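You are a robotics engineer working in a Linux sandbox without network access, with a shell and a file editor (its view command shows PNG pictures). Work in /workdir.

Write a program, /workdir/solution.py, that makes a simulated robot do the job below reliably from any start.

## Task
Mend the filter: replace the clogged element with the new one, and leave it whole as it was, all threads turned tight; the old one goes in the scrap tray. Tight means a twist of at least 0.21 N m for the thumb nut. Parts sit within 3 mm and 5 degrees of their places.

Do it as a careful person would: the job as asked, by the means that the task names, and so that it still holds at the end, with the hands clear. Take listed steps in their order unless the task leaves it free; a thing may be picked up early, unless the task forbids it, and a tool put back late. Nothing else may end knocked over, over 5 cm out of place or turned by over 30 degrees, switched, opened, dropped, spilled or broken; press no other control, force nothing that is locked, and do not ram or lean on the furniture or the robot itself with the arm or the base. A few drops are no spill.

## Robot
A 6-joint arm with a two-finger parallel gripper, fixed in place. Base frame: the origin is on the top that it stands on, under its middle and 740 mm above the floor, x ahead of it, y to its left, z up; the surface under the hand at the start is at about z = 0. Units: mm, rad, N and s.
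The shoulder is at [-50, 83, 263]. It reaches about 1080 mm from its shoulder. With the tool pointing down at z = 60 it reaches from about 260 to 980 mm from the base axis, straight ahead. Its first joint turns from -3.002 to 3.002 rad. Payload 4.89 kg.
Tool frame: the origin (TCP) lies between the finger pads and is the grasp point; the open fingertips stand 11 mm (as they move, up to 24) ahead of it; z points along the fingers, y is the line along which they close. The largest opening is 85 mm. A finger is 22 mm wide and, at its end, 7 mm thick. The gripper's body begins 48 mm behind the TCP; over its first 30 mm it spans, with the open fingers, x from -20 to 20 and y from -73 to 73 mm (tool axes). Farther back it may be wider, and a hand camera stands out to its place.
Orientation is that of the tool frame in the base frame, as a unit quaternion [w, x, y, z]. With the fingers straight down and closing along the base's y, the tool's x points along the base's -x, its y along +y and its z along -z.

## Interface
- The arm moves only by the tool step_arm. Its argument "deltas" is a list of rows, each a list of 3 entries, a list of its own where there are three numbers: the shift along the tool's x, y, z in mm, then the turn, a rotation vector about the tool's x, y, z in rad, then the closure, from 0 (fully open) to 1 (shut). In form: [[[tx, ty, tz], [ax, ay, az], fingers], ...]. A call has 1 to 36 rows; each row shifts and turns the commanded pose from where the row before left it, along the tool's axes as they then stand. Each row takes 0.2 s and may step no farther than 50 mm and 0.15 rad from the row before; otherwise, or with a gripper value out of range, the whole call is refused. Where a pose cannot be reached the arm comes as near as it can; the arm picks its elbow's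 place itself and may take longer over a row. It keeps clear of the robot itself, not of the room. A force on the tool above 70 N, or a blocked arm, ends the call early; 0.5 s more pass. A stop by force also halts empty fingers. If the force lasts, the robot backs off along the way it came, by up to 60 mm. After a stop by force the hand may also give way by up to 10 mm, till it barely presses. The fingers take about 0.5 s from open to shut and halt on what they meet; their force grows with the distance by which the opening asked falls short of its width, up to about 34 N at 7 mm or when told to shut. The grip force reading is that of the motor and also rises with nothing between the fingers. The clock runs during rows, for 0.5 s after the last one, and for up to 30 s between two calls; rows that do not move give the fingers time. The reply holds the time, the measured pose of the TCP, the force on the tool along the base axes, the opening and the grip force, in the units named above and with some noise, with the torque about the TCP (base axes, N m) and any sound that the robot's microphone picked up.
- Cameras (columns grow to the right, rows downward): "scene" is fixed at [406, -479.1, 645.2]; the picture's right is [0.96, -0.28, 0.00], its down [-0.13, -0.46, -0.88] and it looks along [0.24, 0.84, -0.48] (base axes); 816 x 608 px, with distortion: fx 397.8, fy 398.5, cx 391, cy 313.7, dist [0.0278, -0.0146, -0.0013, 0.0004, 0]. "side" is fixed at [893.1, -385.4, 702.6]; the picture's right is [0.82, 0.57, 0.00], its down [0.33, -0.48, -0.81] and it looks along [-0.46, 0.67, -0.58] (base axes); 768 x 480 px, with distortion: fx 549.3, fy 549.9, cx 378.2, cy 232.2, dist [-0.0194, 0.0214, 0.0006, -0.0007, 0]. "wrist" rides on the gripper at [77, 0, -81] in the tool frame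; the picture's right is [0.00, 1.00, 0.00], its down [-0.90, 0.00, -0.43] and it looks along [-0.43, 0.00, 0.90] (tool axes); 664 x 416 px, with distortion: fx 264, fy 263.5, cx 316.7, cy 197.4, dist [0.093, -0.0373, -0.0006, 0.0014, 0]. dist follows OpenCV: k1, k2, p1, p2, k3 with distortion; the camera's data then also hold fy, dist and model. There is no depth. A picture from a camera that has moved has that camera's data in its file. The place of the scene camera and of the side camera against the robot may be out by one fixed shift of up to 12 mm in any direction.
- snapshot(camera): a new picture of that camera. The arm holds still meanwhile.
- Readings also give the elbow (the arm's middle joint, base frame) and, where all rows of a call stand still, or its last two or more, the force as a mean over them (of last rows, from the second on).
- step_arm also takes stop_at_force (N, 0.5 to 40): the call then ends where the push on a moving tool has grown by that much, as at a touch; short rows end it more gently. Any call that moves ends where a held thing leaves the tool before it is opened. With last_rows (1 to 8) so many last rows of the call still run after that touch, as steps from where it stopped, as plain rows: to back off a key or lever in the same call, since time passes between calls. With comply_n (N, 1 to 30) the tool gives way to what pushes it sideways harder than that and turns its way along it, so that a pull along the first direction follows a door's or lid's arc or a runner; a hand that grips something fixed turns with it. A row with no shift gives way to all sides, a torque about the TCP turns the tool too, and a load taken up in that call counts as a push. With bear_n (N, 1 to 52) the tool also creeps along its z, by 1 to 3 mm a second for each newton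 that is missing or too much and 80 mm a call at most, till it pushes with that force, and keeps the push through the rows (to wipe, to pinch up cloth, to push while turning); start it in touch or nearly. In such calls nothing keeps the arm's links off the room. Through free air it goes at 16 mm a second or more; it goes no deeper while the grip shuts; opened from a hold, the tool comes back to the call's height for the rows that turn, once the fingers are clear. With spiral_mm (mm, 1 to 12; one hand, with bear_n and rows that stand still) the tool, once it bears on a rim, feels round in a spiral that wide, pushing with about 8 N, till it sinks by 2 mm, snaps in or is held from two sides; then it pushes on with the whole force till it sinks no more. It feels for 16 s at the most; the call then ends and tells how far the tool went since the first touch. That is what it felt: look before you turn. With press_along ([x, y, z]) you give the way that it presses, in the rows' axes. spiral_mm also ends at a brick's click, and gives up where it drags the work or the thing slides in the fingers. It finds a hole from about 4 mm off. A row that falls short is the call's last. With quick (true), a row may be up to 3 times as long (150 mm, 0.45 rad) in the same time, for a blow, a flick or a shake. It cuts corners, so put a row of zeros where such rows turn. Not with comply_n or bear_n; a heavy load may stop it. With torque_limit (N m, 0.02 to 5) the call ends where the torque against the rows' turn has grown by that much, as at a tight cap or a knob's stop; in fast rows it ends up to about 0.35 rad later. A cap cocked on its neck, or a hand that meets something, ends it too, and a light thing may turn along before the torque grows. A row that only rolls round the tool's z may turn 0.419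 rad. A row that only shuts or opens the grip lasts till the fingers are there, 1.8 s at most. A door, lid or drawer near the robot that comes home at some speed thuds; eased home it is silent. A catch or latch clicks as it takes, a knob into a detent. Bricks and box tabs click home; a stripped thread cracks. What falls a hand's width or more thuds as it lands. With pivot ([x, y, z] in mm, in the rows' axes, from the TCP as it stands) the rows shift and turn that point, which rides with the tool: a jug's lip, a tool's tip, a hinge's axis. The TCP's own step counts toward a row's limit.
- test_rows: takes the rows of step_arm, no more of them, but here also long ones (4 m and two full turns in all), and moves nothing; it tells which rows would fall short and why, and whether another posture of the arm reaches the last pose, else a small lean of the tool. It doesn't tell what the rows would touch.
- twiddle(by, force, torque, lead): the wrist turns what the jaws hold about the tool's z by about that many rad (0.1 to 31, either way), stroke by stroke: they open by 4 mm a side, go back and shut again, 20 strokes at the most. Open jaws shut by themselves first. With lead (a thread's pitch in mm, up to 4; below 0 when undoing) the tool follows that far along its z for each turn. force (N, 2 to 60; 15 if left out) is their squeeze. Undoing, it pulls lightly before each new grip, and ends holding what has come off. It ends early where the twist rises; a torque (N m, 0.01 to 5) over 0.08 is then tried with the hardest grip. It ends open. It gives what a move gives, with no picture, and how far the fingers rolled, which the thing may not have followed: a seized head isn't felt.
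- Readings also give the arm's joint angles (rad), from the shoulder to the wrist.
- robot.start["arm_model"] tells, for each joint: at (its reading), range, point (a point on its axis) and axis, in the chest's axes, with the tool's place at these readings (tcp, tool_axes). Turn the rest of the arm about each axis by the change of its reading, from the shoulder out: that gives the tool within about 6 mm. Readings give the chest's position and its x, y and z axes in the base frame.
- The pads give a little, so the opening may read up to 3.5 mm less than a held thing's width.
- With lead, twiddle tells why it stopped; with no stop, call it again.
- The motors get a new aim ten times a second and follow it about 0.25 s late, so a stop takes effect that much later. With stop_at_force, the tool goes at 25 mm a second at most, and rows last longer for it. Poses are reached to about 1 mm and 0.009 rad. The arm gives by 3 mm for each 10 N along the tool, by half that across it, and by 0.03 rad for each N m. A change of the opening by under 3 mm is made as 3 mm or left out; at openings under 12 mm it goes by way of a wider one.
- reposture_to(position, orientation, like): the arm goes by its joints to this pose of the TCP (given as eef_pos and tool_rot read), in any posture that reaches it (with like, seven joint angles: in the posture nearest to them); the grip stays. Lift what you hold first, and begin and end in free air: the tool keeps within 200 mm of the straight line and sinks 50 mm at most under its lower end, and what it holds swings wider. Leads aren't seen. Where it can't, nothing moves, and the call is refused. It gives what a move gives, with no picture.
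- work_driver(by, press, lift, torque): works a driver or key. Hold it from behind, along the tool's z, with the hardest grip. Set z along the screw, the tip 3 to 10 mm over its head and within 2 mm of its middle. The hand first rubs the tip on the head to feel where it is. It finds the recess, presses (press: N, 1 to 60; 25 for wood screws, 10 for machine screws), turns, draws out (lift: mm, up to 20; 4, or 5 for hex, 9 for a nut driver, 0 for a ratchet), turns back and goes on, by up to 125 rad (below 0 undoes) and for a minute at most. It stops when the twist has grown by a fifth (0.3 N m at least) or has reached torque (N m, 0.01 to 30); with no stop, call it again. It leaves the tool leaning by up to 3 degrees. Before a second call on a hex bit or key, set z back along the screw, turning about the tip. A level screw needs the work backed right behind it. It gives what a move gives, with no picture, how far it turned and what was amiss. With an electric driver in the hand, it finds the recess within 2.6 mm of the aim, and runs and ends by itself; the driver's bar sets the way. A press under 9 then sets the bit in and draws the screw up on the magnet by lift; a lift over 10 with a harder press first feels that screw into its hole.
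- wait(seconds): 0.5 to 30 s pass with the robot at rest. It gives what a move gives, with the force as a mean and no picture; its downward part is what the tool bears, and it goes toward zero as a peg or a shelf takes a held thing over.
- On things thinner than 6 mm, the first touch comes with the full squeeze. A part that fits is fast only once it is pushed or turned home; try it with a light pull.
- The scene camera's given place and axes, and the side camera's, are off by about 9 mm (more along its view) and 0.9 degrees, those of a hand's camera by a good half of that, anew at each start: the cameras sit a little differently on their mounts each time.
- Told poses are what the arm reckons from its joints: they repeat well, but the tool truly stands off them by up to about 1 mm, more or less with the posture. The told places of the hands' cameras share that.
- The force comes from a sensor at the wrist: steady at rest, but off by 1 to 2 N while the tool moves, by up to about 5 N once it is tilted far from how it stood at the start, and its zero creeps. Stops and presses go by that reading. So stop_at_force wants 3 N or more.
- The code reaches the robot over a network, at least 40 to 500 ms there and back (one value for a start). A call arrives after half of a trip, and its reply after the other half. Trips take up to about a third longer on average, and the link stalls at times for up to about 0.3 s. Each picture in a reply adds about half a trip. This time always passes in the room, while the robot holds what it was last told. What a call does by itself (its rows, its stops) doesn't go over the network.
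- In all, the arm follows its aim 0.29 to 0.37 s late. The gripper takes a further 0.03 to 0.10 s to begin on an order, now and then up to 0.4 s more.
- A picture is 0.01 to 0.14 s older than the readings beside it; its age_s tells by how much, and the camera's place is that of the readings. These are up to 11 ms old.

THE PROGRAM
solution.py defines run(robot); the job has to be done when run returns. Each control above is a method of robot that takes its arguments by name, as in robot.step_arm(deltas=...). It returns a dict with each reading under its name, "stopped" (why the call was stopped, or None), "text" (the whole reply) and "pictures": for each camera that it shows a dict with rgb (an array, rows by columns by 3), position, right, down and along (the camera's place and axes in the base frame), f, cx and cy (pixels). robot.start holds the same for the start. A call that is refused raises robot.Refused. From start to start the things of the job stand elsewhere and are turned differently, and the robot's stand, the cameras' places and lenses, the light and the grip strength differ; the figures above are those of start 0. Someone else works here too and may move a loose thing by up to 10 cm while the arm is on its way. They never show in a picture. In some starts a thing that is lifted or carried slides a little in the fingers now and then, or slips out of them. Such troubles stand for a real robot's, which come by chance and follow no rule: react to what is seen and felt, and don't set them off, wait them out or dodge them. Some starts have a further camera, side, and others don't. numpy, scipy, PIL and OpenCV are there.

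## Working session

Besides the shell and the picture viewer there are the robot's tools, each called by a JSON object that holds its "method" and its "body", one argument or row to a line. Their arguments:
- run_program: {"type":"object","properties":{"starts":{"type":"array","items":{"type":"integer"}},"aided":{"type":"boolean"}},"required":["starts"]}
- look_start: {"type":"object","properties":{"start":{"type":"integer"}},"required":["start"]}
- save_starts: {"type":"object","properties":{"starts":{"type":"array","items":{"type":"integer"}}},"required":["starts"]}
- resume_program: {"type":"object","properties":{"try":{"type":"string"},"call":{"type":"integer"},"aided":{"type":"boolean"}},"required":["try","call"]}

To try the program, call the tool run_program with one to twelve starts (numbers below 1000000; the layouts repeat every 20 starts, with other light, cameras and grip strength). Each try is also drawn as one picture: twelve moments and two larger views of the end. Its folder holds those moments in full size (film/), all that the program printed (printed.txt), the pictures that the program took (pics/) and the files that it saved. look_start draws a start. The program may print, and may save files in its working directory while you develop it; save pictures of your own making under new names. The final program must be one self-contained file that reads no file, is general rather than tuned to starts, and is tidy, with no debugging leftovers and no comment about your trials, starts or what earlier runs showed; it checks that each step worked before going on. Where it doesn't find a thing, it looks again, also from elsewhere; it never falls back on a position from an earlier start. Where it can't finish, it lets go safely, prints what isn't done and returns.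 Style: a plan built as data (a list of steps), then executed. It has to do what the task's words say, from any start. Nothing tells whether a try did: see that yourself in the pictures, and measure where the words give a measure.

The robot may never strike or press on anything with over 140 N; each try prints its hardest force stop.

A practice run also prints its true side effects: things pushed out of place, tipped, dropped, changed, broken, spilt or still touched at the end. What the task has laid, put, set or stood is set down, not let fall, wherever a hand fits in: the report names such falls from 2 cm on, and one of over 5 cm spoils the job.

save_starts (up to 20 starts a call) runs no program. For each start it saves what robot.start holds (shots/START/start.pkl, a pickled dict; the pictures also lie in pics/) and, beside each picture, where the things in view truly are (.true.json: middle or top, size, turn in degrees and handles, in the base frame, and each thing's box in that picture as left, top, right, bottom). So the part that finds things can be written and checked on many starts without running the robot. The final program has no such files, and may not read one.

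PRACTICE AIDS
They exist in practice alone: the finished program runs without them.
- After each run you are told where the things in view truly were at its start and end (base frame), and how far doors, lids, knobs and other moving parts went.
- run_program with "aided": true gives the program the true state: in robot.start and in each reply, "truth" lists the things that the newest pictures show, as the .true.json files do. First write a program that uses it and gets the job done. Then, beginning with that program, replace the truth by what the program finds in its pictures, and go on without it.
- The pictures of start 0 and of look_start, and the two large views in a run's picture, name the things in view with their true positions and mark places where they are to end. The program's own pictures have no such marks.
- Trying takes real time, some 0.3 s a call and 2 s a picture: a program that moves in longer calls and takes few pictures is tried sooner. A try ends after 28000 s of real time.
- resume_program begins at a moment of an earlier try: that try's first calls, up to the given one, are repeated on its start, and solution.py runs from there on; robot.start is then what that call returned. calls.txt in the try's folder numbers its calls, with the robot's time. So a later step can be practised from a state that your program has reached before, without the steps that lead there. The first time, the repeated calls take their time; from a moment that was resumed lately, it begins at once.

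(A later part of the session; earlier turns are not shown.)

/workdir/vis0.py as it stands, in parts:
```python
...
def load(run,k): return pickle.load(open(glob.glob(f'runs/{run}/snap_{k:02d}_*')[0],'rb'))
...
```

```bash
cd /workdir; ls; echo ------; cat lib0.py; echo ------; cat solution.py | tail -60
```

```text
cal_test.py
col_test.py
lib0.py
m.py
montage.py
pics
runs
shots
solution.py
start0
view
vis0.py
------
import numpy as np, pickle
from scipy.spatial.transform import Rotation as Rot
def rot_of(q): return Rot.from_quat([q[1],q[2],q[3],q[0]]).as_matrix()
DOWN=np.diag([-1.,1.,-1.])
def down(yaw,tilt=0): return Rot.from_euler('z',yaw).as_matrix()@DOWN@Rot.from_euler('y',tilt).as_matrix()
LOG=open('log.txt','w')
def log(*a): print(*a,file=LOG,flush=True)
class Arm:
    def __init__(s,robot):
        s.r=robot; s.last=robot.start; s.sync(); s.grip=0.; s.n=0
    def sync(s):
        s.p=np.array(s.last['eef_pos'],float); s.R=rot_of(s.last['tool_rot'])
    def note(s,o,tag):
        s.last=o
        extra=[l for l in o['text'].split('\n') if not l.startswith(('elbow','chest','joint angles','tool_rot','joints allow','t:','eef_pos','contact_force','ft_torque','gripper_width','finger_force','mean force'))]
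        if not tag.startswith('q'): log('>>',tag,'t',o['t'],'p',o['eef_pos'],'F',o.get('mean force',o['contact_force']),'Tz',o['ft_torque'][2],'w',o['gripper_width'],'j6',o['joint angles'][-1],'; '.join(extra)[:130])
        return o
    def go(s,p=None,R=None,grip=None,step=40,turn=0.14,hold=0,tag='go',**kw):
        p=s.p if p is None else np.array(p,float); R=s.R if R is None else R
        if grip is not None: s.grip=grip
        rv=Rot.from_matrix(s.R.T@R).as_rotvec()
        n=int(max(1,np.ceil(np.linalg.norm(p-s.p)/step),np.ceil(np.linalg.norm(rv)/turn)))
        d=(p-s.p)/n; rows=[]; Rc=s.R
        for i in range(n):
            rows.append([list(map(float,Rc.T@d)),list(map(float,rv/n)),float(s.grip)]); Rc=Rc@Rot.from_rotvec(rv/n).as_matrix()
        rows+=[[[0,0,0],[0,0,0],float(s.grip)]]*hold
        for i in range(0,len(rows),36):
            o=s.note(s.r.step_arm(deltas=rows[i:i+36],**kw),tag+' '+str(np.round(p,1)))
            if o['stopped']:
                s.p=np.array(o['eef_pos'],float); return o
        s.p,s.R=p,R
        return o
    def snap(s,cam='wrist',tag=''):
        o=s.r.snapshot(camera=cam); s.n+=1
        pickle.dump(o,open(f'snap_{s.n:02d}_{tag}.pkl','wb'))
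        if 'truth' in o: log('   truth',tag,[(t['name'],t.get('centre'),t.get('tilt'),t.get('yaw')) for t in o['truth'] if t['name'].startswith(tuple(getattr(s,'watch',[''])))])
        return o
    def roll(s,ang,step=0.41,tag='roll',hold=2,**kw):
        n=int(np.ceil(abs(ang)/step)); rows=[[[0,0,0],[0,0,ang/n],float(s.grip)]]*n+[[[0,0,0],[0,0,0],float(s.grip)]]*hold
        o=s.note(s.r.step_arm(deltas=rows,**kw),tag+' %.2f'%ang)
        if o['stopped']: s.R=rot_of(o['tool_rot'])
        else: s.R=s.R@Rot.from_rotvec([0,0,ang]).as_matrix()
        return o
    def settle(s,p,R=None,tol=0.3,n=4,tag='q'):
        p=np.array(p,float); R=s.R if R is None else R
        for i in range(n):
            m=np.array(s.last['eef_pos']); Rm=rot_of(s.last['tool_rot'])
            e=p-m; rv=Rot.from_matrix(Rm.T@R).as_rotvec()
            if np.linalg.norm(e[:2])<tol and abs(e[2])<0.8 and np.linalg.norm(rv)<0.01: break
            if np.linalg.norm(rv)<0.01: rv=rv*0
            s.note(s.r.step_arm(deltas=[[list(map(float,Rm.T@e)),list(map(float,rv)),float(s.grip)]]),tag)
        s.p=p; s.R=R
------
from scipy.spatial.transform import Rotation as Rot
def rot_of(q): return Rot.from_quat([q[1],q[2],q[3],q[0]]).as_matrix()
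DOWN=np.diag([-1.,1.,-1.])
def down(yaw,tilt=0): return Rot.from_euler('z',yaw).as_matrix()@DOWN@Rot.from_euler('y',tilt).as_matrix()
LOG=open('log.txt','w')
def log(*a): print(*a,file=LOG,flush=True)
class Arm:
    def __init__(s,robot):
        s.r=robot; s.last=robot.start; s.sync(); s.grip=0.; s.n=0
    def sync(s):
        s.p=np.array(s.last['eef_pos'],float); s.R=rot_of(s.last['tool_rot'])
    def note(s,o,tag):
        s.last=o
        extra=[l for l in o['text'].split('\n') if not l.startswith(('elbow','chest','joint angles','tool_rot','joints allow','t:','eef_pos','contact_force','ft_torque','gripper_width','finger_force','mean force'))]
        if not tag.startswith('q'): log('>>',tag,'t',o['t'],'p',o['eef_pos'],'F',o.get('mean force',o['contact_force']),'Tz',o['ft_torque'][2],'w',o['gripper_width'],'j6',o['joint angles'][-1],'; '.join(extra)[:130])
        return o
    def go(s,p=None,R=None,grip=None,step=40,turn=0.14,hold=0,tag='go',**kw):
        p=s.p if p is None else np.array(p,float); R=s.R if R is None else R
        if grip is not None: s.grip=grip
        rv=Rot.from_matrix(s.R.T@R).as_rotvec()
        n=int(max(1,np.ceil(np.linalg.norm(p-s.p)/step),np.ceil(np.linalg.norm(rv)/turn)))
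        d=(p-s.p)/n; rows=[]; Rc=s.R
        for i in range(n):
            rows.append([list(map(float,Rc.T@d)),list(map(float,rv/n)),float(s.grip)]); Rc=Rc@Rot.from_rotvec(rv/n).as_matrix()
        rows+=[[[0,0,0],[0,0,0],float(s.grip)]]*hold
        for i in range(0,len(rows),36):
            o=s.note(s.r.step_arm(deltas=rows[i:i+36],**kw),tag+' '+str(np.round(p,1)))
            if o['stopped']:
                s.p=np.array(o['eef_pos'],float); return o
        s.p,s.R=p,R
        return o
    def snap(s,cam='wrist',tag=''):
        o=s.r.snapshot(camera=cam); s.n+=1
        pickle.dump(o,open(f'snap_{s.n:02d}_{tag}.pkl','wb'))
        if 'truth' in o: log('   truth',tag,[(t['name'],t.get('centre'),t.get('tilt'),t.get('yaw')) for t in o['truth'] if t['name'].startswith(tuple(getattr(s,'watch',[''])))])
        return o
    def roll(s,ang,step=0.41,tag='roll',hold=2,**kw):
        n=int(np.ceil(abs(ang)/step)); rows=[[[0,0,0],[0,0,ang/n],float(s.grip)]]*n+[[[0,0,0],[0,0,0],float(s.grip)]]*hold
        o=s.note(s.r.step_arm(deltas=rows,**kw),tag+' %.2f'%ang)
        if o['stopped']: s.R=rot_of(o['tool_rot'])
        else: s.R=s.R@Rot.from_rotvec([0,0,ang]).as_matrix()
        return o
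    def settle(s,p,R=None,tol=0.3,n=4,tag='q'):
        p=np.array(p,float); R=s.R if R is None else R
        for i in range(n):
            m=np.array(s.last['eef_pos']); Rm=rot_of(s.last['tool_rot'])
            e=p-m; rv=Rot.from_matrix(Rm.T@R).as_rotvec()
            if np.linalg.norm(e[:2])<tol and abs(e[2])<0.8 and np.linalg.norm(rv)<0.01: break
            if np.linalg.norm(rv)<0.01: rv=rv*0
            s.note(s.r.step_arm(deltas=[[list(map(float,Rm.T@e)),list(map(float,rv)),float(s.grip)]]),tag)
        s.p=p; s.R=R
def run(robot):
    a=Arm(robot); a.R=down(0); a.grip=1; a.watch=['new','magnet','filter','seal']
    c=np.array([500.4,189.7])
    still=[[[0,0,0],[0,0,0],1.0]]
    def spiral():
        o=a.note(robot.step_arm(deltas=still*3,bear_n=6,spiral_mm=4),'spiral'); log('   ',o['text'].split('chest axes')[1][55:]); a.p=np.array(o['eef_pos']); a.snap(tag='sp')
    spiral()
    for off in [(0,3),(-2.5,-1)]:
        a.go([*c,165],step=5); a.go([*(c+off),165]); a.settle([*(c+off),165]); a.go([*(c+off),150],step=3,stop_at_force=4); spiral()
```

```bash
cd /workdir; cat vis0.py; echo ------; cat cal_test.py; echo ------; cat col_test.py; echo -----; cat montage.py m.py; ls runs
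```

```text
import numpy as np, cv2, pickle, glob
from scipy.spatial.transform import Rotation as Rot
class View:
    def __init__(s,o,mount=np.zeros(6)):
        p=o['pictures']['wrist']; s.p=p; s.o=o; s.rgb=p['rgb'].astype(np.float32); s.place(mount)
    def place(s,mount):
        p=s.p; A=np.array([p['right'],p['down'],p['along']]).T
        s.pos=np.array(p['position'])+A@mount[:3]; s.A=A@Rot.from_rotvec(mount[3:]).as_matrix()
    def project(s,P):
        p=s.p; q=(np.asarray(P)-s.pos)@s.A; x=q[...,0]/q[...,2]; y=q[...,1]/q[...,2]
        k1,k2,p1,p2,k3=p['dist']; r2=x*x+y*y; g=1+r2*(k1+r2*(k2+r2*k3))
        return np.stack([p['cx']+p['f']*(x*g+2*p1*x*y+p2*(r2+2*x*x)),p['cy']+p['fy']*(y*g+p1*(r2+2*y*y)+2*p2*x*y)],-1)
    def sample(s,P,img=None,interp=cv2.INTER_CUBIC):
        return cv2.remap(s.rgb if img is None else img,s.project(P).astype(np.float32),None,interp)
    def rect(s,c,z,half,res):
        a=np.arange(-half,half+res/2,res); X,Y=np.meshgrid(c[0]+a,c[1]+a,indexing='ij')
        return s.sample(np.stack([X,Y,np.full_like(X,z)],-1))
def load(run,k): return pickle.load(open(glob.glob(f'runs/{run}/snap_{k:02d}_*')[0],'rb'))
from scipy.optimize import least_squares
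from scipy import ndimage
def ring_response(img,res,radius,width):
    """How well the edges round each pixel follow a circle of this radius (about 1 for a whole circle)."""
    gx=cv2.Sobel(img,cv2.CV_32F,0,1)/8; gy=cv2.Sobel(img,cv2.CV_32F,1,0)/8
    a=(gx*gx-gy*gy).sum(-1); b=(2*gx*gy).sum(-1); m=(gx*gx+gy*gy).sum(-1)
    k=int(2*round(2.0/res)+1)
    norm=cv2.dilate(m,np.ones((k,k),np.uint8))*0.5+m*0.5+(2.0*res)**2
    n=int(np.ceil((radius+3*width)/res)); i,j=np.mgrid[-n:n+1,-n:n+1]*res
    w=np.exp(-0.5*((np.hypot(i,j)-radius)/width)**2); w/=w.sum(); t=2*np.arctan2(j,i)
    f=lambda x,k: cv2.filter2D(x,-1,k.astype(np.float32),borderType=cv2.BORDER_CONSTANT)
    return f(a/norm,w*np.cos(t))+f(b/norm,w*np.sin(t))
def edge_circle(v,c,z,radius,band,n=90):
    th=np.arange(n)*2*np.pi/n; d=np.stack([np.cos(th),np.sin(th)],-1)
    px=np.linalg.norm(v.pos-[*c,z])/v.p['f']; step=px/4
    r=np.arange(radius-band-px,radius+band+px,step)
    P=np.concatenate([c+d[:,None]*r[None,:,None],np.full((n,len(r),1),z)],-1)
    I=ndimage.gaussian_filter1d(v.sample(P),2.5,axis=1,order=1,mode='nearest')*4
    G=np.sqrt((I**2).sum(-1)); k=G[:,3:-3].argmax(1)+3; ii=np.arange(n)
    g0,g1,g2=G[ii,k-1],G[ii,k],G[ii,k+1]
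    ok=(g1>=g0)&(g1>=g2)&(g1>2.0)
    rr=r[k]+step*0.5*(g0-g2)/np.minimum(g0-2*g1+g2,-1e-6)*ok
    A=np.c_[d,np.ones(n)]; x=np.array([0,0,np.median(rr)])
    for sc in (3,2,1,1,.6,.6,.6):
        e=rr-A@x; w=ok/(1+(e/(sc*px))**2)**2+1e-9
        x=np.linalg.lstsq(A*np.sqrt(w)[:,None],rr*np.sqrt(w),rcond=None)[0]
    e=rr-A@x
    return c+x[:2],x[2],np.mean(ok&(abs(e)<max(0.8*px,0.5)))
def fit(v,c,z,R,rh,search=10):
    res=0.5; half=search+R+4
    img=v.rect(c,z,half,res); px=np.linalg.norm(v.pos-[*c,z])/v.p['f']
    img=cv2.GaussianBlur(img,(0,0),max(0.8,0.5*px/res))
    S=ring_response(img,res,R,0.8)+0.5*ring_response(img,res,rh,0.7)
    n=S.shape[0]//2; m=int(search/res); W=S[n-m:n+m+1,n-m:n+m+1]
    i,j=np.unravel_index(W.argmax(),W.shape); c=np.array(c,float)+(np.array([i,j])-m)*res
    for it in range(2): c,r,q=edge_circle(v,c,z,R,2.0)
    ch,r2,q2=edge_circle(v,c,z,rh,1.0)
    return c,r,q,ch,r2,q2,W.max()
------
from vis0 import *
np.set_printoptions(precision=2,suppress=True,linewidth=200)
for mode in (0,1,0.5):
  print('hole weight',mode)
  for s in (1,3,4,9,12,17,18,19):
    r=f'008_start{s}'; VV=[View(load(r,k)) for k in range(3,12)]
    c0=np.array([t for t in VV[0].o['truth'] if t['name']=='thumb nut'][0]['centre'][:2]); z=137.5
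    m=np.zeros(6); c=c0
    for it in range(3):
        V=VV[:7] if it==0 else VV
        F=[]
        for v in V: v.place(m); F.append(fit(v,c,z,15.3,5.1,search=(10,4,2)[it]))
        uv=[v.project([*(f[0]*(1-mode)+mode*f[3]),z]) for v,f in zip(V,F)]
        ang=[f[1]/(v.pos[2]-z) for v,f in zip(V,F)]
        def res(x):
            out=[];rad=[]
            for v,u,a in zip(V,uv,ang): v.place(x[:6]); out+=list((v.project([*x[6:],z])-u)/0.3); rad.append((a*(v.pos[2]-z)-15.2)/0.4)
            return np.r_[out,rad[:7],x[:3]/5,x[3:6]/0.008]
        x=least_squares(res,np.r_[m,c],x_scale=[1,1,1,.005,.005,.005,1,1]).x; m=x[:6]; c=x[6:]
    e=res(x)[:18].reshape(9,2)*0.3
    o=load(r,12); t=np.array([t for t in o['truth'] if t['name']=='new element'][0]['centre'][:2]); f=fit(View(o,m),t,50,21,5)
    print(s,'axis',c-c0,'elem',f[0]-t,'r %.1f'%f[1],'mount',m[:3],np.degrees(m[3:]),'res',np.linalg.norm(e,axis=1),'r',np.array([f[1] for f in F])[[1,-1]])
------
from vis0 import *
from montage import mont
np.set_printoptions(precision=2,suppress=True,linewidth=200)
def tint(rgb):
    l=np.log(cv2.GaussianBlur(rgb,(0,0),0.8)+6)
    return np.dstack([l[...,0]-l[...,1],l[...,2]-l[...,1],l[...,1]])
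ims=[]
for s in (1,3,4,9,12,17,18,19):
    r=f'008_start{s}'; ref=None
    for k in (1,2,13):
        v=View(load(r,k)); T=tint(v.rgb)
        mid=T[:240,200:460].reshape(-1,3); br=mid[(mid[:,0]-mid[:,1]>0.15)&(mid[:,0]<0.5)]
        t=np.median(br,0); D=T-t
        m=(np.hypot(D[...,0],D[...,1])<0.09)&(D[...,2]>-1.0)&(D[...,2]<0.6)
        def at(name,z,dx):
            c=[t for t in v.o['truth'] if t['name']==name]
            if not c: return ''
            c=c[0].get('centre',c[0].get('top')); u=v.project([c[0]+dx,c[1],z]).round().astype(int)
            return D[u[1],u[0]] if 0<=u[1]<416 and 0<=u[0]<664 else ''
        if k!=2: print(s,k,t,'nut',at('thumb nut',138,10),'elem',at('new element',50,12),'tray',at('scrap tray',4,0),'hous',at('filter housing',80,-29))
        im=v.p['rgb'][...,::-1].copy(); im[m]=im[m]//2+np.array([0,110,0],np.uint8)
        if k!=2: ims.append(im)
cv2.imwrite('view/a.png',mont(ims,4,0.6))
-----
import pickle,cv2,numpy as np,sys
def mont(ims,cols,scale=1.0):
    h=max(i.shape[0] for i in ims); w=max(i.shape[1] for i in ims)
    rows=(len(ims)+cols-1)//cols
    M=np.zeros((rows*h,cols*w,3),np.uint8)
    for k,i in enumerate(ims):
        M[(k//cols)*h:(k//cols)*h+i.shape[0],(k%cols)*w:(k%cols)*w+i.shape[1]]=i
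    return cv2.resize(M,None,fx=scale,fy=scale,interpolation=cv2.INTER_AREA if scale<1 else cv2.INTER_CUBIC)
if __name__=='__main__':
    for cam in ('scene','side'):
      for g in range(4):
        ims=[]
        for s in range(g*6,min(20,g*6+6)):
            d=pickle.load(open(f'shots/{s}/start.pkl','rb'))
            im=cv2.cvtColor(d['pictures'][cam]['rgb'],cv2.COLOR_RGB2BGR).copy()
            cv2.putText(im,str(s),(10,30),0,1,(0,255,255),2); ims.append(im)
        cv2.imwrite(f'view/{cam}{g}.png',mont(ims,3,0.8))
import sys,glob,cv2,os
from montage import mont
cols=int(sys.argv[1]); sc=float(sys.argv[2]); ims=[]
for f in sys.argv[3:]:
    im=cv2.imread(f); cv2.putText(im,os.path.basename(f)[:-4],(5,18),0,0.55,(0,255,255),1); ims.append(im)
cv2.imwrite('view/a.png',mont(ims,cols,sc))
002_start0
003_start0
004_start0
005_start0
006_start0
007_start0
008_start1
008_start12
008_start17
008_start18
008_start19
008_start3
008_start4
008_start9
```

{"method": "resume_program", "body": {
  "try": "006_start0",
  "call": 201,
  "aided": true
}}

```text
start 0: the program ran to its end; ended at 671 s after 14 calls; force stops 0; side effects: filter magnet is still touched; picture: runs/009_start0/film.png
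truly, at the start (base frame, mm): new element middle [617.0, 298.0, 25.0], turned -60.0 degrees; filter housing middle [500.0, 190.0, 73.0], turned 0.0 degrees; sealing collar middle [500.0, 190.0, 116.0], turned 0.0 degrees; thumb nut middle [500.0, 190.0, 129.0], turned 0.0 degrees; scrap tray top [600.0, 83.0, 4.0], turned 42.0 degrees; leaflet middle [509.0, 455.0, 133.0], turned -3.0 degrees
truly, at the end (base frame, mm): new element middle [499.0, 190.0, 65.0], turned -60.0 degrees; magnet ring middle [499.0, 190.0, 96.0], turned 0.0 degrees; filter housing middle [380.0, 180.0, 39.0], turned 0.0 degrees; sealing collar middle [400.0, 61.0, 5.0], turned 0.0 degrees; thumb nut middle [480.0, 40.0, 9.0], turned -65.0 degrees; clogged element middle [600.0, 83.0, 29.0], turned 0.0 degrees; scrap tray top [600.0, 83.0, 4.0], turned 42.0 degrees; scrap tray middle [600.0, 83.0, 15.0], turned -138.0 degrees; leaflet middle [509.0, 455.0, 133.0], turned -3.0 degrees; torch middle [880.0, 15.0, 22.0], turned -13.0 degrees
```

View /workdir/start0/pics/000_scene.png

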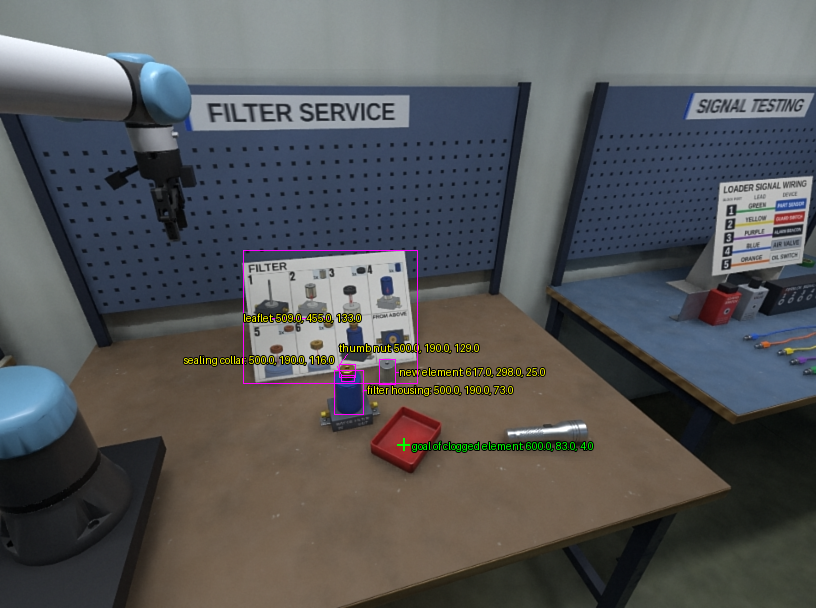

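View /workdir/start0/pics/000_wrist.png

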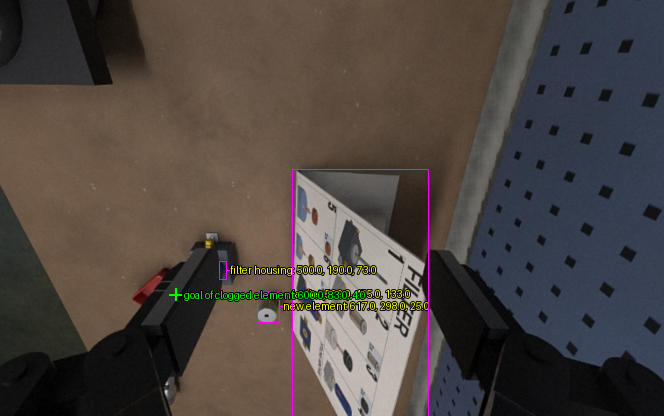

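```bash
cd /workdir; cat runs/009_start0/log.txt | cut -c1-400; tail -16 runs/009_start0/calls.txt | cut -c1-200
```

```text
>> spiral t 635.9 p [499.3, 189.5, 116.2] F [-0.19, 0.17, 3.21] Tz 0.01 w 32.1 j6 0.124 the tool went since the first touch: [-3.0, -0.5, -43.9]; stopped in row 3: it sank and bears again, or is held from two sides; th
    topped in row 3: it sank and bears again, or is held from two sides; the commanded pose is now the measured one
   truth sp [('new element', [500.0, 190.0, 65.0], 0, -60.0), ('magnet ring', [500.0, 190.0, 96.0], 0, 0.0), ('filter housing', [380.0, 180.0, 39.0], 0, 0.0), ('sealing collar', [400.0, 61.0, 5.0], 0, 0.0)]
>> go [500.4 189.7 165. ] t 639.6 p [499.4, 189.2, 164.8] F [-0.2, 0.4, -0.1] Tz -0.01 w 32.1 j6 0.124 
>> go [500.4 192.7 165. ] t 640.9 p [500.3, 192.5, 164.4] F [-0.2, 0.4, 0.0] Tz -0.01 w 32.1 j6 0.129 
>> go [500.4 192.7 150. ] t 642.6 p [500.6, 192.6, 160.3] F [0.4, 0.4, 1.3] Tz -0.01 w 32.1 j6 0.129 stopped in row 4: the force on the tool changed by as much as was asked; the commanded pose now lies on the row's line, as far alo
>> spiral t 652.0 p [499.5, 189.5, 116.2] F [-0.41, 0.26, 3.32] Tz 0.01 w 32.1 j6 0.124 the tool went since the first touch: [-1.1, -3.0, -44.0]; stopped in row 3: it sank and bears again, or is held from two sides; th
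    topped in row 3: it sank and bears again, or is held from two sides; the commanded pose is now the measured one
   truth sp [('new element', [500.0, 190.0, 65.0], 0, -60.0), ('magnet ring', [501.0, 190.0, 96.0], 0, 0.0), ('filter housing', [380.0, 180.0, 39.0], 0, 0.0), ('sealing collar', [400.0, 61.0, 5.0], 0, 0.0)]
>> go [500.4 189.7 165. ] t 655.8 p [499.5, 189.3, 164.6] F [-0.4, 0.1, 0.4] Tz -0.01 w 32.1 j6 0.124 
>> go [497.9 188.7 165. ] t 657.1 p [497.5, 188.0, 165.2] F [-0.1, 0.2, 0.4] Tz -0.01 w 32.1 j6 0.12 
>> go [497.9 188.7 150. ] t 661.9 p [498.4, 188.8, 150.0] F [0.4, 0.2, 0.7] Tz 0.01 w 32.1 j6 0.122 
>> spiral t 670.4 p [498.2, 190.0, 116.2] F [-0.49, 0.37, 3.89] Tz 0.0 w 32.1 j6 0.129 the tool went since the first touch: [-1.0, 0.8, 0.1]; stopped in row 3: it sank and bears again, or is held from two sides; the c
    topped in row 3: it sank and bears again, or is held from two sides; the commanded pose is now the measured one
   truth sp [('new element', [499.0, 190.0, 65.0], 0, -60.0), ('magnet ring', [499.0, 190.0, 96.0], 0, 0.0), ('filter housing', [380.0, 180.0, 39.0], 0, 0.0), ('sealing collar', [400.0, 61.0, 5.0], 0, 0.0)]
200 625.1 s step_arm
201 626.8 s step_arm
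202 635.9 s step_arm
203 636.3 s snapshot
204 639.6 s step_arm
205 640.9 s step_arm
206 642.6 s step_arm
207 652.0 s step_arm
208 652.5 s snapshot
209 655.8 s step_arm
210 657.1 s step_arm
211 658.3 s step_arm
212 659.6 s step_arm
213 661.9 s step_arm
214 670.4 s step_arm
215 670.9 s snapshot
```

```bash
cd /workdir; ls runs/008_start1; cut -c1-150 runs/008_start1/log.txt | grep -v truth; python3 - <<'E'
import pickle,glob,json
import numpy as np
for s in range(20):
    t=json.load(open(glob.glob(f'shots/{s}/pics/*scene.true.json')[0]))
    if s==0: print(t)
E
grep -h 'roll\|go' runs/007_start0/log.txt | cut -c1-170 | head -40
```

```text
calls.txt
film
film.png
log.txt
pics
printed.txt
snap_01_survey.pkl
snap_02_survey.pkl
snap_03_cal.pkl
snap_04_cal.pkl
snap_05_cal.pkl
snap_06_cal.pkl
snap_07_cal.pkl
snap_08_cal.pkl
snap_09_cal.pkl
snap_10_axis.pkl
snap_11_axis.pkl
snap_12_elem.pkl
snap_13_tray.pkl
solution.py
>> feel [500. 140. 146.] t 35.4 p [501.0, 139.9, 146.4] F [-0.21, 0.76, 0.22] Tz -0.08 w 32.0 j6 0.01 
>> feel [499.3 140.7 146. ] t 40.8 p [500.2, 139.8, 146.3] F [-0.2, -3.45, 0.36] Tz -0.01 w 32.0 j6 0.014 
>> feel [499.3 140.7 146. ] t 48.4 p [500.0, 140.5, 145.9] F [-0.19, 0.57, 0.25] Tz -0.03 w 32.0 j6 -1.553 
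>> feel [500.7 139.3 146. ] t 53.7 p [500.0, 139.3, 145.7] F [-4.9, -0.29, 0.6] Tz -0.01 w 32.0 j6 -1.557 
{'time_s': 0.0, 'things': [{'name': 'new element', 'centre': [617.0, 298.0, 25.0], 'size': [42.0, 42.0, 50.0], 'yaw': -60.0, 'tilt': 0, 'foot_top_z': [0.0, 50.0], 'box': [379, 359, 395, 384]}, {'name': 'filter housing', 'centre': [500.0, 190.0, 73.0], 'size': [58.0, 58.0, 78.0], 'yaw': 0.0, 'tilt': 0, 'foot_top_z': [34.0, 112.0], 'box': [334, 370, 363, 414]}, {'name': 'sealing collar', 'centre': [500.0, 190.0, 116.0], 'size': [26.0, 26.0, 9.0], 'yaw': 0.0, 'tilt': 0, 'foot_top_z': [112.0, 121.0], 'box': [341, 375, 354, 381]}, {'name': 'thumb nut', 'centre': [500.0, 190.0, 129.0], 'size': [32.0, 32.0, 17.0], 'yaw': 0.0, 'tilt': 0, 'foot_top_z': [121.0, 138.0], 'box': [339, 364, 355, 377]}, {'name': 'scrap tray', 'top': [600.0, 83.0, 4.0], 'size': [116.0, 86.0], 'yaw': 42.0}, {'name': 'leaflet', 'centre': [509.0, 455.0, 133.0], 'size': [420.0, 193.0, 265.0], 'yaw': -3.0, 'tilt': 0, 'foot_top_z': [0.0, 265.0], 'box': [243, 250, 417, 383]}]}
>> roll -2.80 t 810.7 p [500.6, 189.7, 155.8] F [1.79, 2.0, 1.07] Tz -0.35 w 32.1 j6 -2.674 
>> roll 5.50 t 817.3 p [500.5, 189.6, 154.7] F [0.2, 0.2, 1.1] Tz 0.02 w 32.1 j6 2.822 
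>> roll 5.50 t 832.2 p [500.6, 189.7, 153.5] F [0.3, 0.1, 1.1] Tz -0.02 w 32.1 j6 2.82 
>> roll 5.50 t 848.0 p [500.4, 189.6, 152.2] F [0.9, -0.2, 1.0] Tz 0.0 w 32.1 j6 2.829 
>> roll 5.50 t 863.1 p [500.6, 189.6, 150.7] F [0.9, -0.3, -1.9] Tz -0.02 w 32.1 j6 2.826 
>> roll 5.50 t 878.2 p [500.6, 189.5, 149.7] F [0.1, -0.2, 1.1] Tz -0.01 w 32.1 j6 2.826 
>> roll 5.50 t 893.5 p [500.6, 189.5, 148.3] F [0.4, 0.3, 1.3] Tz 0.0 w 32.1 j6 2.826 
>> roll 5.50 t 907.5 p [500.7, 189.9, 147.4] F [-0.2, 0.2, 1.5] Tz -0.06 w 31.3 j6 2.173 stopped in row 19: the torque grew by the amount asked; the commanded pose is now
>> roll 0.04 t 917.6 p [500.8, 190.0, 147.4] F [0.15, 0.02, 1.71] Tz 0.05 w 31.6 j6 -0.976 
>> roll 0.04 t 919.2 p [500.8, 190.0, 147.4] F [-0.03, -0.03, 1.57] Tz 0.08 w 31.6 j6 -0.935 
>> roll 0.04 t 920.9 p [500.8, 190.0, 147.4] F [0.15, 0.04, 1.42] Tz 0.08 w 31.6 j6 -0.899 
>> roll 0.04 t 922.6 p [500.8, 190.0, 147.4] F [0.23, -0.04, 1.47] Tz 0.09 w 31.6 j6 -0.857 
>> roll 0.04 t 924.3 p [500.8, 190.0, 147.4] F [0.22, -0.19, 1.33] Tz 0.1 w 31.6 j6 -0.819 
>> roll 0.04 t 926.0 p [500.9, 190.0, 147.4] F [0.33, -0.04, 1.35] Tz 0.13 w 31.3 j6 -0.78 
>> roll 0.04 t 927.7 p [500.9, 190.0, 147.4] F [0.42, 0.26, 1.12] Tz 0.15 w 31.3 j6 -0.74 
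>> roll 0.04 t 929.4 p [501.0, 190.1, 147.4] F [0.4, 0.29, 1.02] Tz 0.18 w 31.3 j6 -0.7 
>> roll 0.04 t 931.0 p [501.0, 190.1, 147.4] F [0.55, 0.07, 1.26] Tz 0.16 w 31.3 j6 -0.66 
>> roll 0.04 t 932.7 p [501.1, 190.2, 147.4] F [0.52, -0.13, 1.12] Tz 0.28 w 31.6 j6 -0.623 
>> roll 0.04 t 934.4 p [501.1, 190.2, 147.4] F [0.52, 0.18, 1.18] Tz 0.26 w 31.6 j6 -0.583 
>> roll 0.04 t 936.1 p [501.2, 190.1, 147.3] F [0.38, -0.14, 1.18] Tz 0.13 w 31.6 j6 -0.545 
>> roll 0.04 t 937.8 p [501.2, 190.1, 147.3] F [0.43, -0.14, 1.18] Tz 0.27 w 31.6 j6 -0.504 
>> roll 0.04 t 939.5 p [501.5, 190.1, 147.1] F [0.63, -0.28, 1.23] Tz 0.27 w 31.6 j6 -0.468 
>> roll 0.10 t 941.8 p [501.6, 190.1, 147.0] F [0.77, -0.33, 1.17] Tz 0.22 w 32.1 j6 -0.365 
>> roll 0.10 t 943.4 p [501.1, 189.8, 147.0] F [0.99, -1.01, 1.24] Tz 0.24 w 32.1 j6 -0.262 
>> roll 0.10 t 945.1 p [501.2, 189.8, 146.9] F [0.35, 0.0, 1.06] Tz 0.22 w 31.6 j6 -0.164 
>> roll 0.10 t 946.8 p [501.2, 189.8, 147.0] F [0.35, -0.16, 1.03] Tz 0.35 w 31.6 j6 -0.072 
>> roll 0.10 t 948.5 p [501.1, 189.7, 147.0] F [0.42, -0.15, 1.29] Tz 0.2 w 32.1 j6 0.038 
>> roll 0.10 t 950.1 p [501.0, 189.7, 147.0] F [0.14, 0.16, 1.2] Tz 0.19 w 32.1 j6 0.136 
>> roll -0.03 t 956.1 p [501.0, 189.7, 147.0] F [0.6, 0.53, 1.38] Tz -0.29 w 32.1 j6 0.124 
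>> roll -0.03 t 958.7 p [500.6, 189.7, 147.3] F [0.07, 0.56, 1.19] Tz -0.22 w 32.1 j6 0.087 
>> roll -0.03 t 960.4 p [500.7, 189.7, 147.4] F [0.08, 0.49, 1.0] Tz -0.17 w 32.1 j6 0.066 
>> roll -0.03 t 962.0 p [500.6, 189.8, 147.5] F [0.22, 0.42, 1.01] Tz -0.17 w 32.1 j6 0.031 
>> roll -0.03 t 963.7 p [500.6, 189.7, 147.6] F [-0.06, 0.34, 1.15] Tz -0.2 w 32.1 j6 0.0 
>> roll -0.03 t 965.4 p [500.6, 189.8, 147.7] F [0.24, 0.36, 1.01] Tz -0.21 w 31.6 j6 -0.024 
>> roll -0.03 t 967.0 p [500.6, 189.8, 147.8] F [0.35, 0.32, 0.97] Tz -0.08 w 31.6 j6 -0.059 
>> roll -0.03 t 968.7 p [500.6, 189.7, 147.6] F [0.24, 0.35, 1.04] Tz -0.13 w 31.6 j6 -0.087 
>> roll -0.03 t 970.3 p [500.6, 189.7, 147.6] F [0.24, 0.37, 1.17] Tz -0.2 w 31.3 j6 -0.119 
>> roll -0.03 t 972.0 p [500.6, 189.7, 147.7] F [0.31, 0.43, 1.11] Tz -0.18 w 31.3 j6 -0.143 
>> roll -0.03 t 973.6 p [500.6, 189.7, 147.8] F [0.22, 0.44, 1.18] Tz -0.36 w 31.6 j6 -0.175 
>> roll -0.03 t 976.2 p [500.8, 189.8, 147.8] F [0.56, 0.38, 1.2] Tz -0.24 w 31.6 j6 -0.208 
```

```bash
cd /workdir; python3 m.py 3 0.75 $(ls runs/008_start3/pics/*wrist.png | sed -n '2,4p;11,14p') $(ls runs/006_start0/pics/*wrist.png | sed -n '3p;8p'); ls runs/006_start0/*.pkl runs/003_start0/*.pkl | xargs -n1 basename | tr '\n' ' '
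```

```text
snap_01_off.pkl snap_02_lifted.pkl snap_03_parked.pkl snap_04_collar.pkl snap_05_collar_g.pkl snap_06_collar_up.pkl snap_07_parked.pkl snap_08_housing.pkl snap_09_housing_g.pkl snap_10_housing_up.pkl snap_11_parked.pkl snap_12_inside.pkl snap_13_inside.pkl snap_14_inside2.pkl snap_15_inside3.pkl snap_01_magnet_g.pkl snap_02_magnet_up.pkl snap_03_parked.pkl snap_04_old_g.pkl snap_05_old_up.pkl snap_06_parked.pkl snap_07_stud.pkl snap_08_stud2.pkl snap_09_new_g.pkl snap_10_new_up.pkl snap_11_new_over.pkl snap_12_new_in.pkl snap_13_magnet2_g.pkl snap_14_magnet2_up.pkl snap_15_magnet_over.pkl snap_16_magnet_in.pkl snap_17_housing2_g.pkl snap_18_housing2_up.pkl snap_19_housing_over.pkl snap_20_housing_in.pkl snap_21_collar2_g.pkl snap_22_collar2_up.pkl snap_23_collar_over.pkl snap_24_collar_in.pkl snap_25_nut2_g.pkl snap_26_nut2_up.pkl snap_27_nut_over.pkl snap_28_nut_on.pkl 
```

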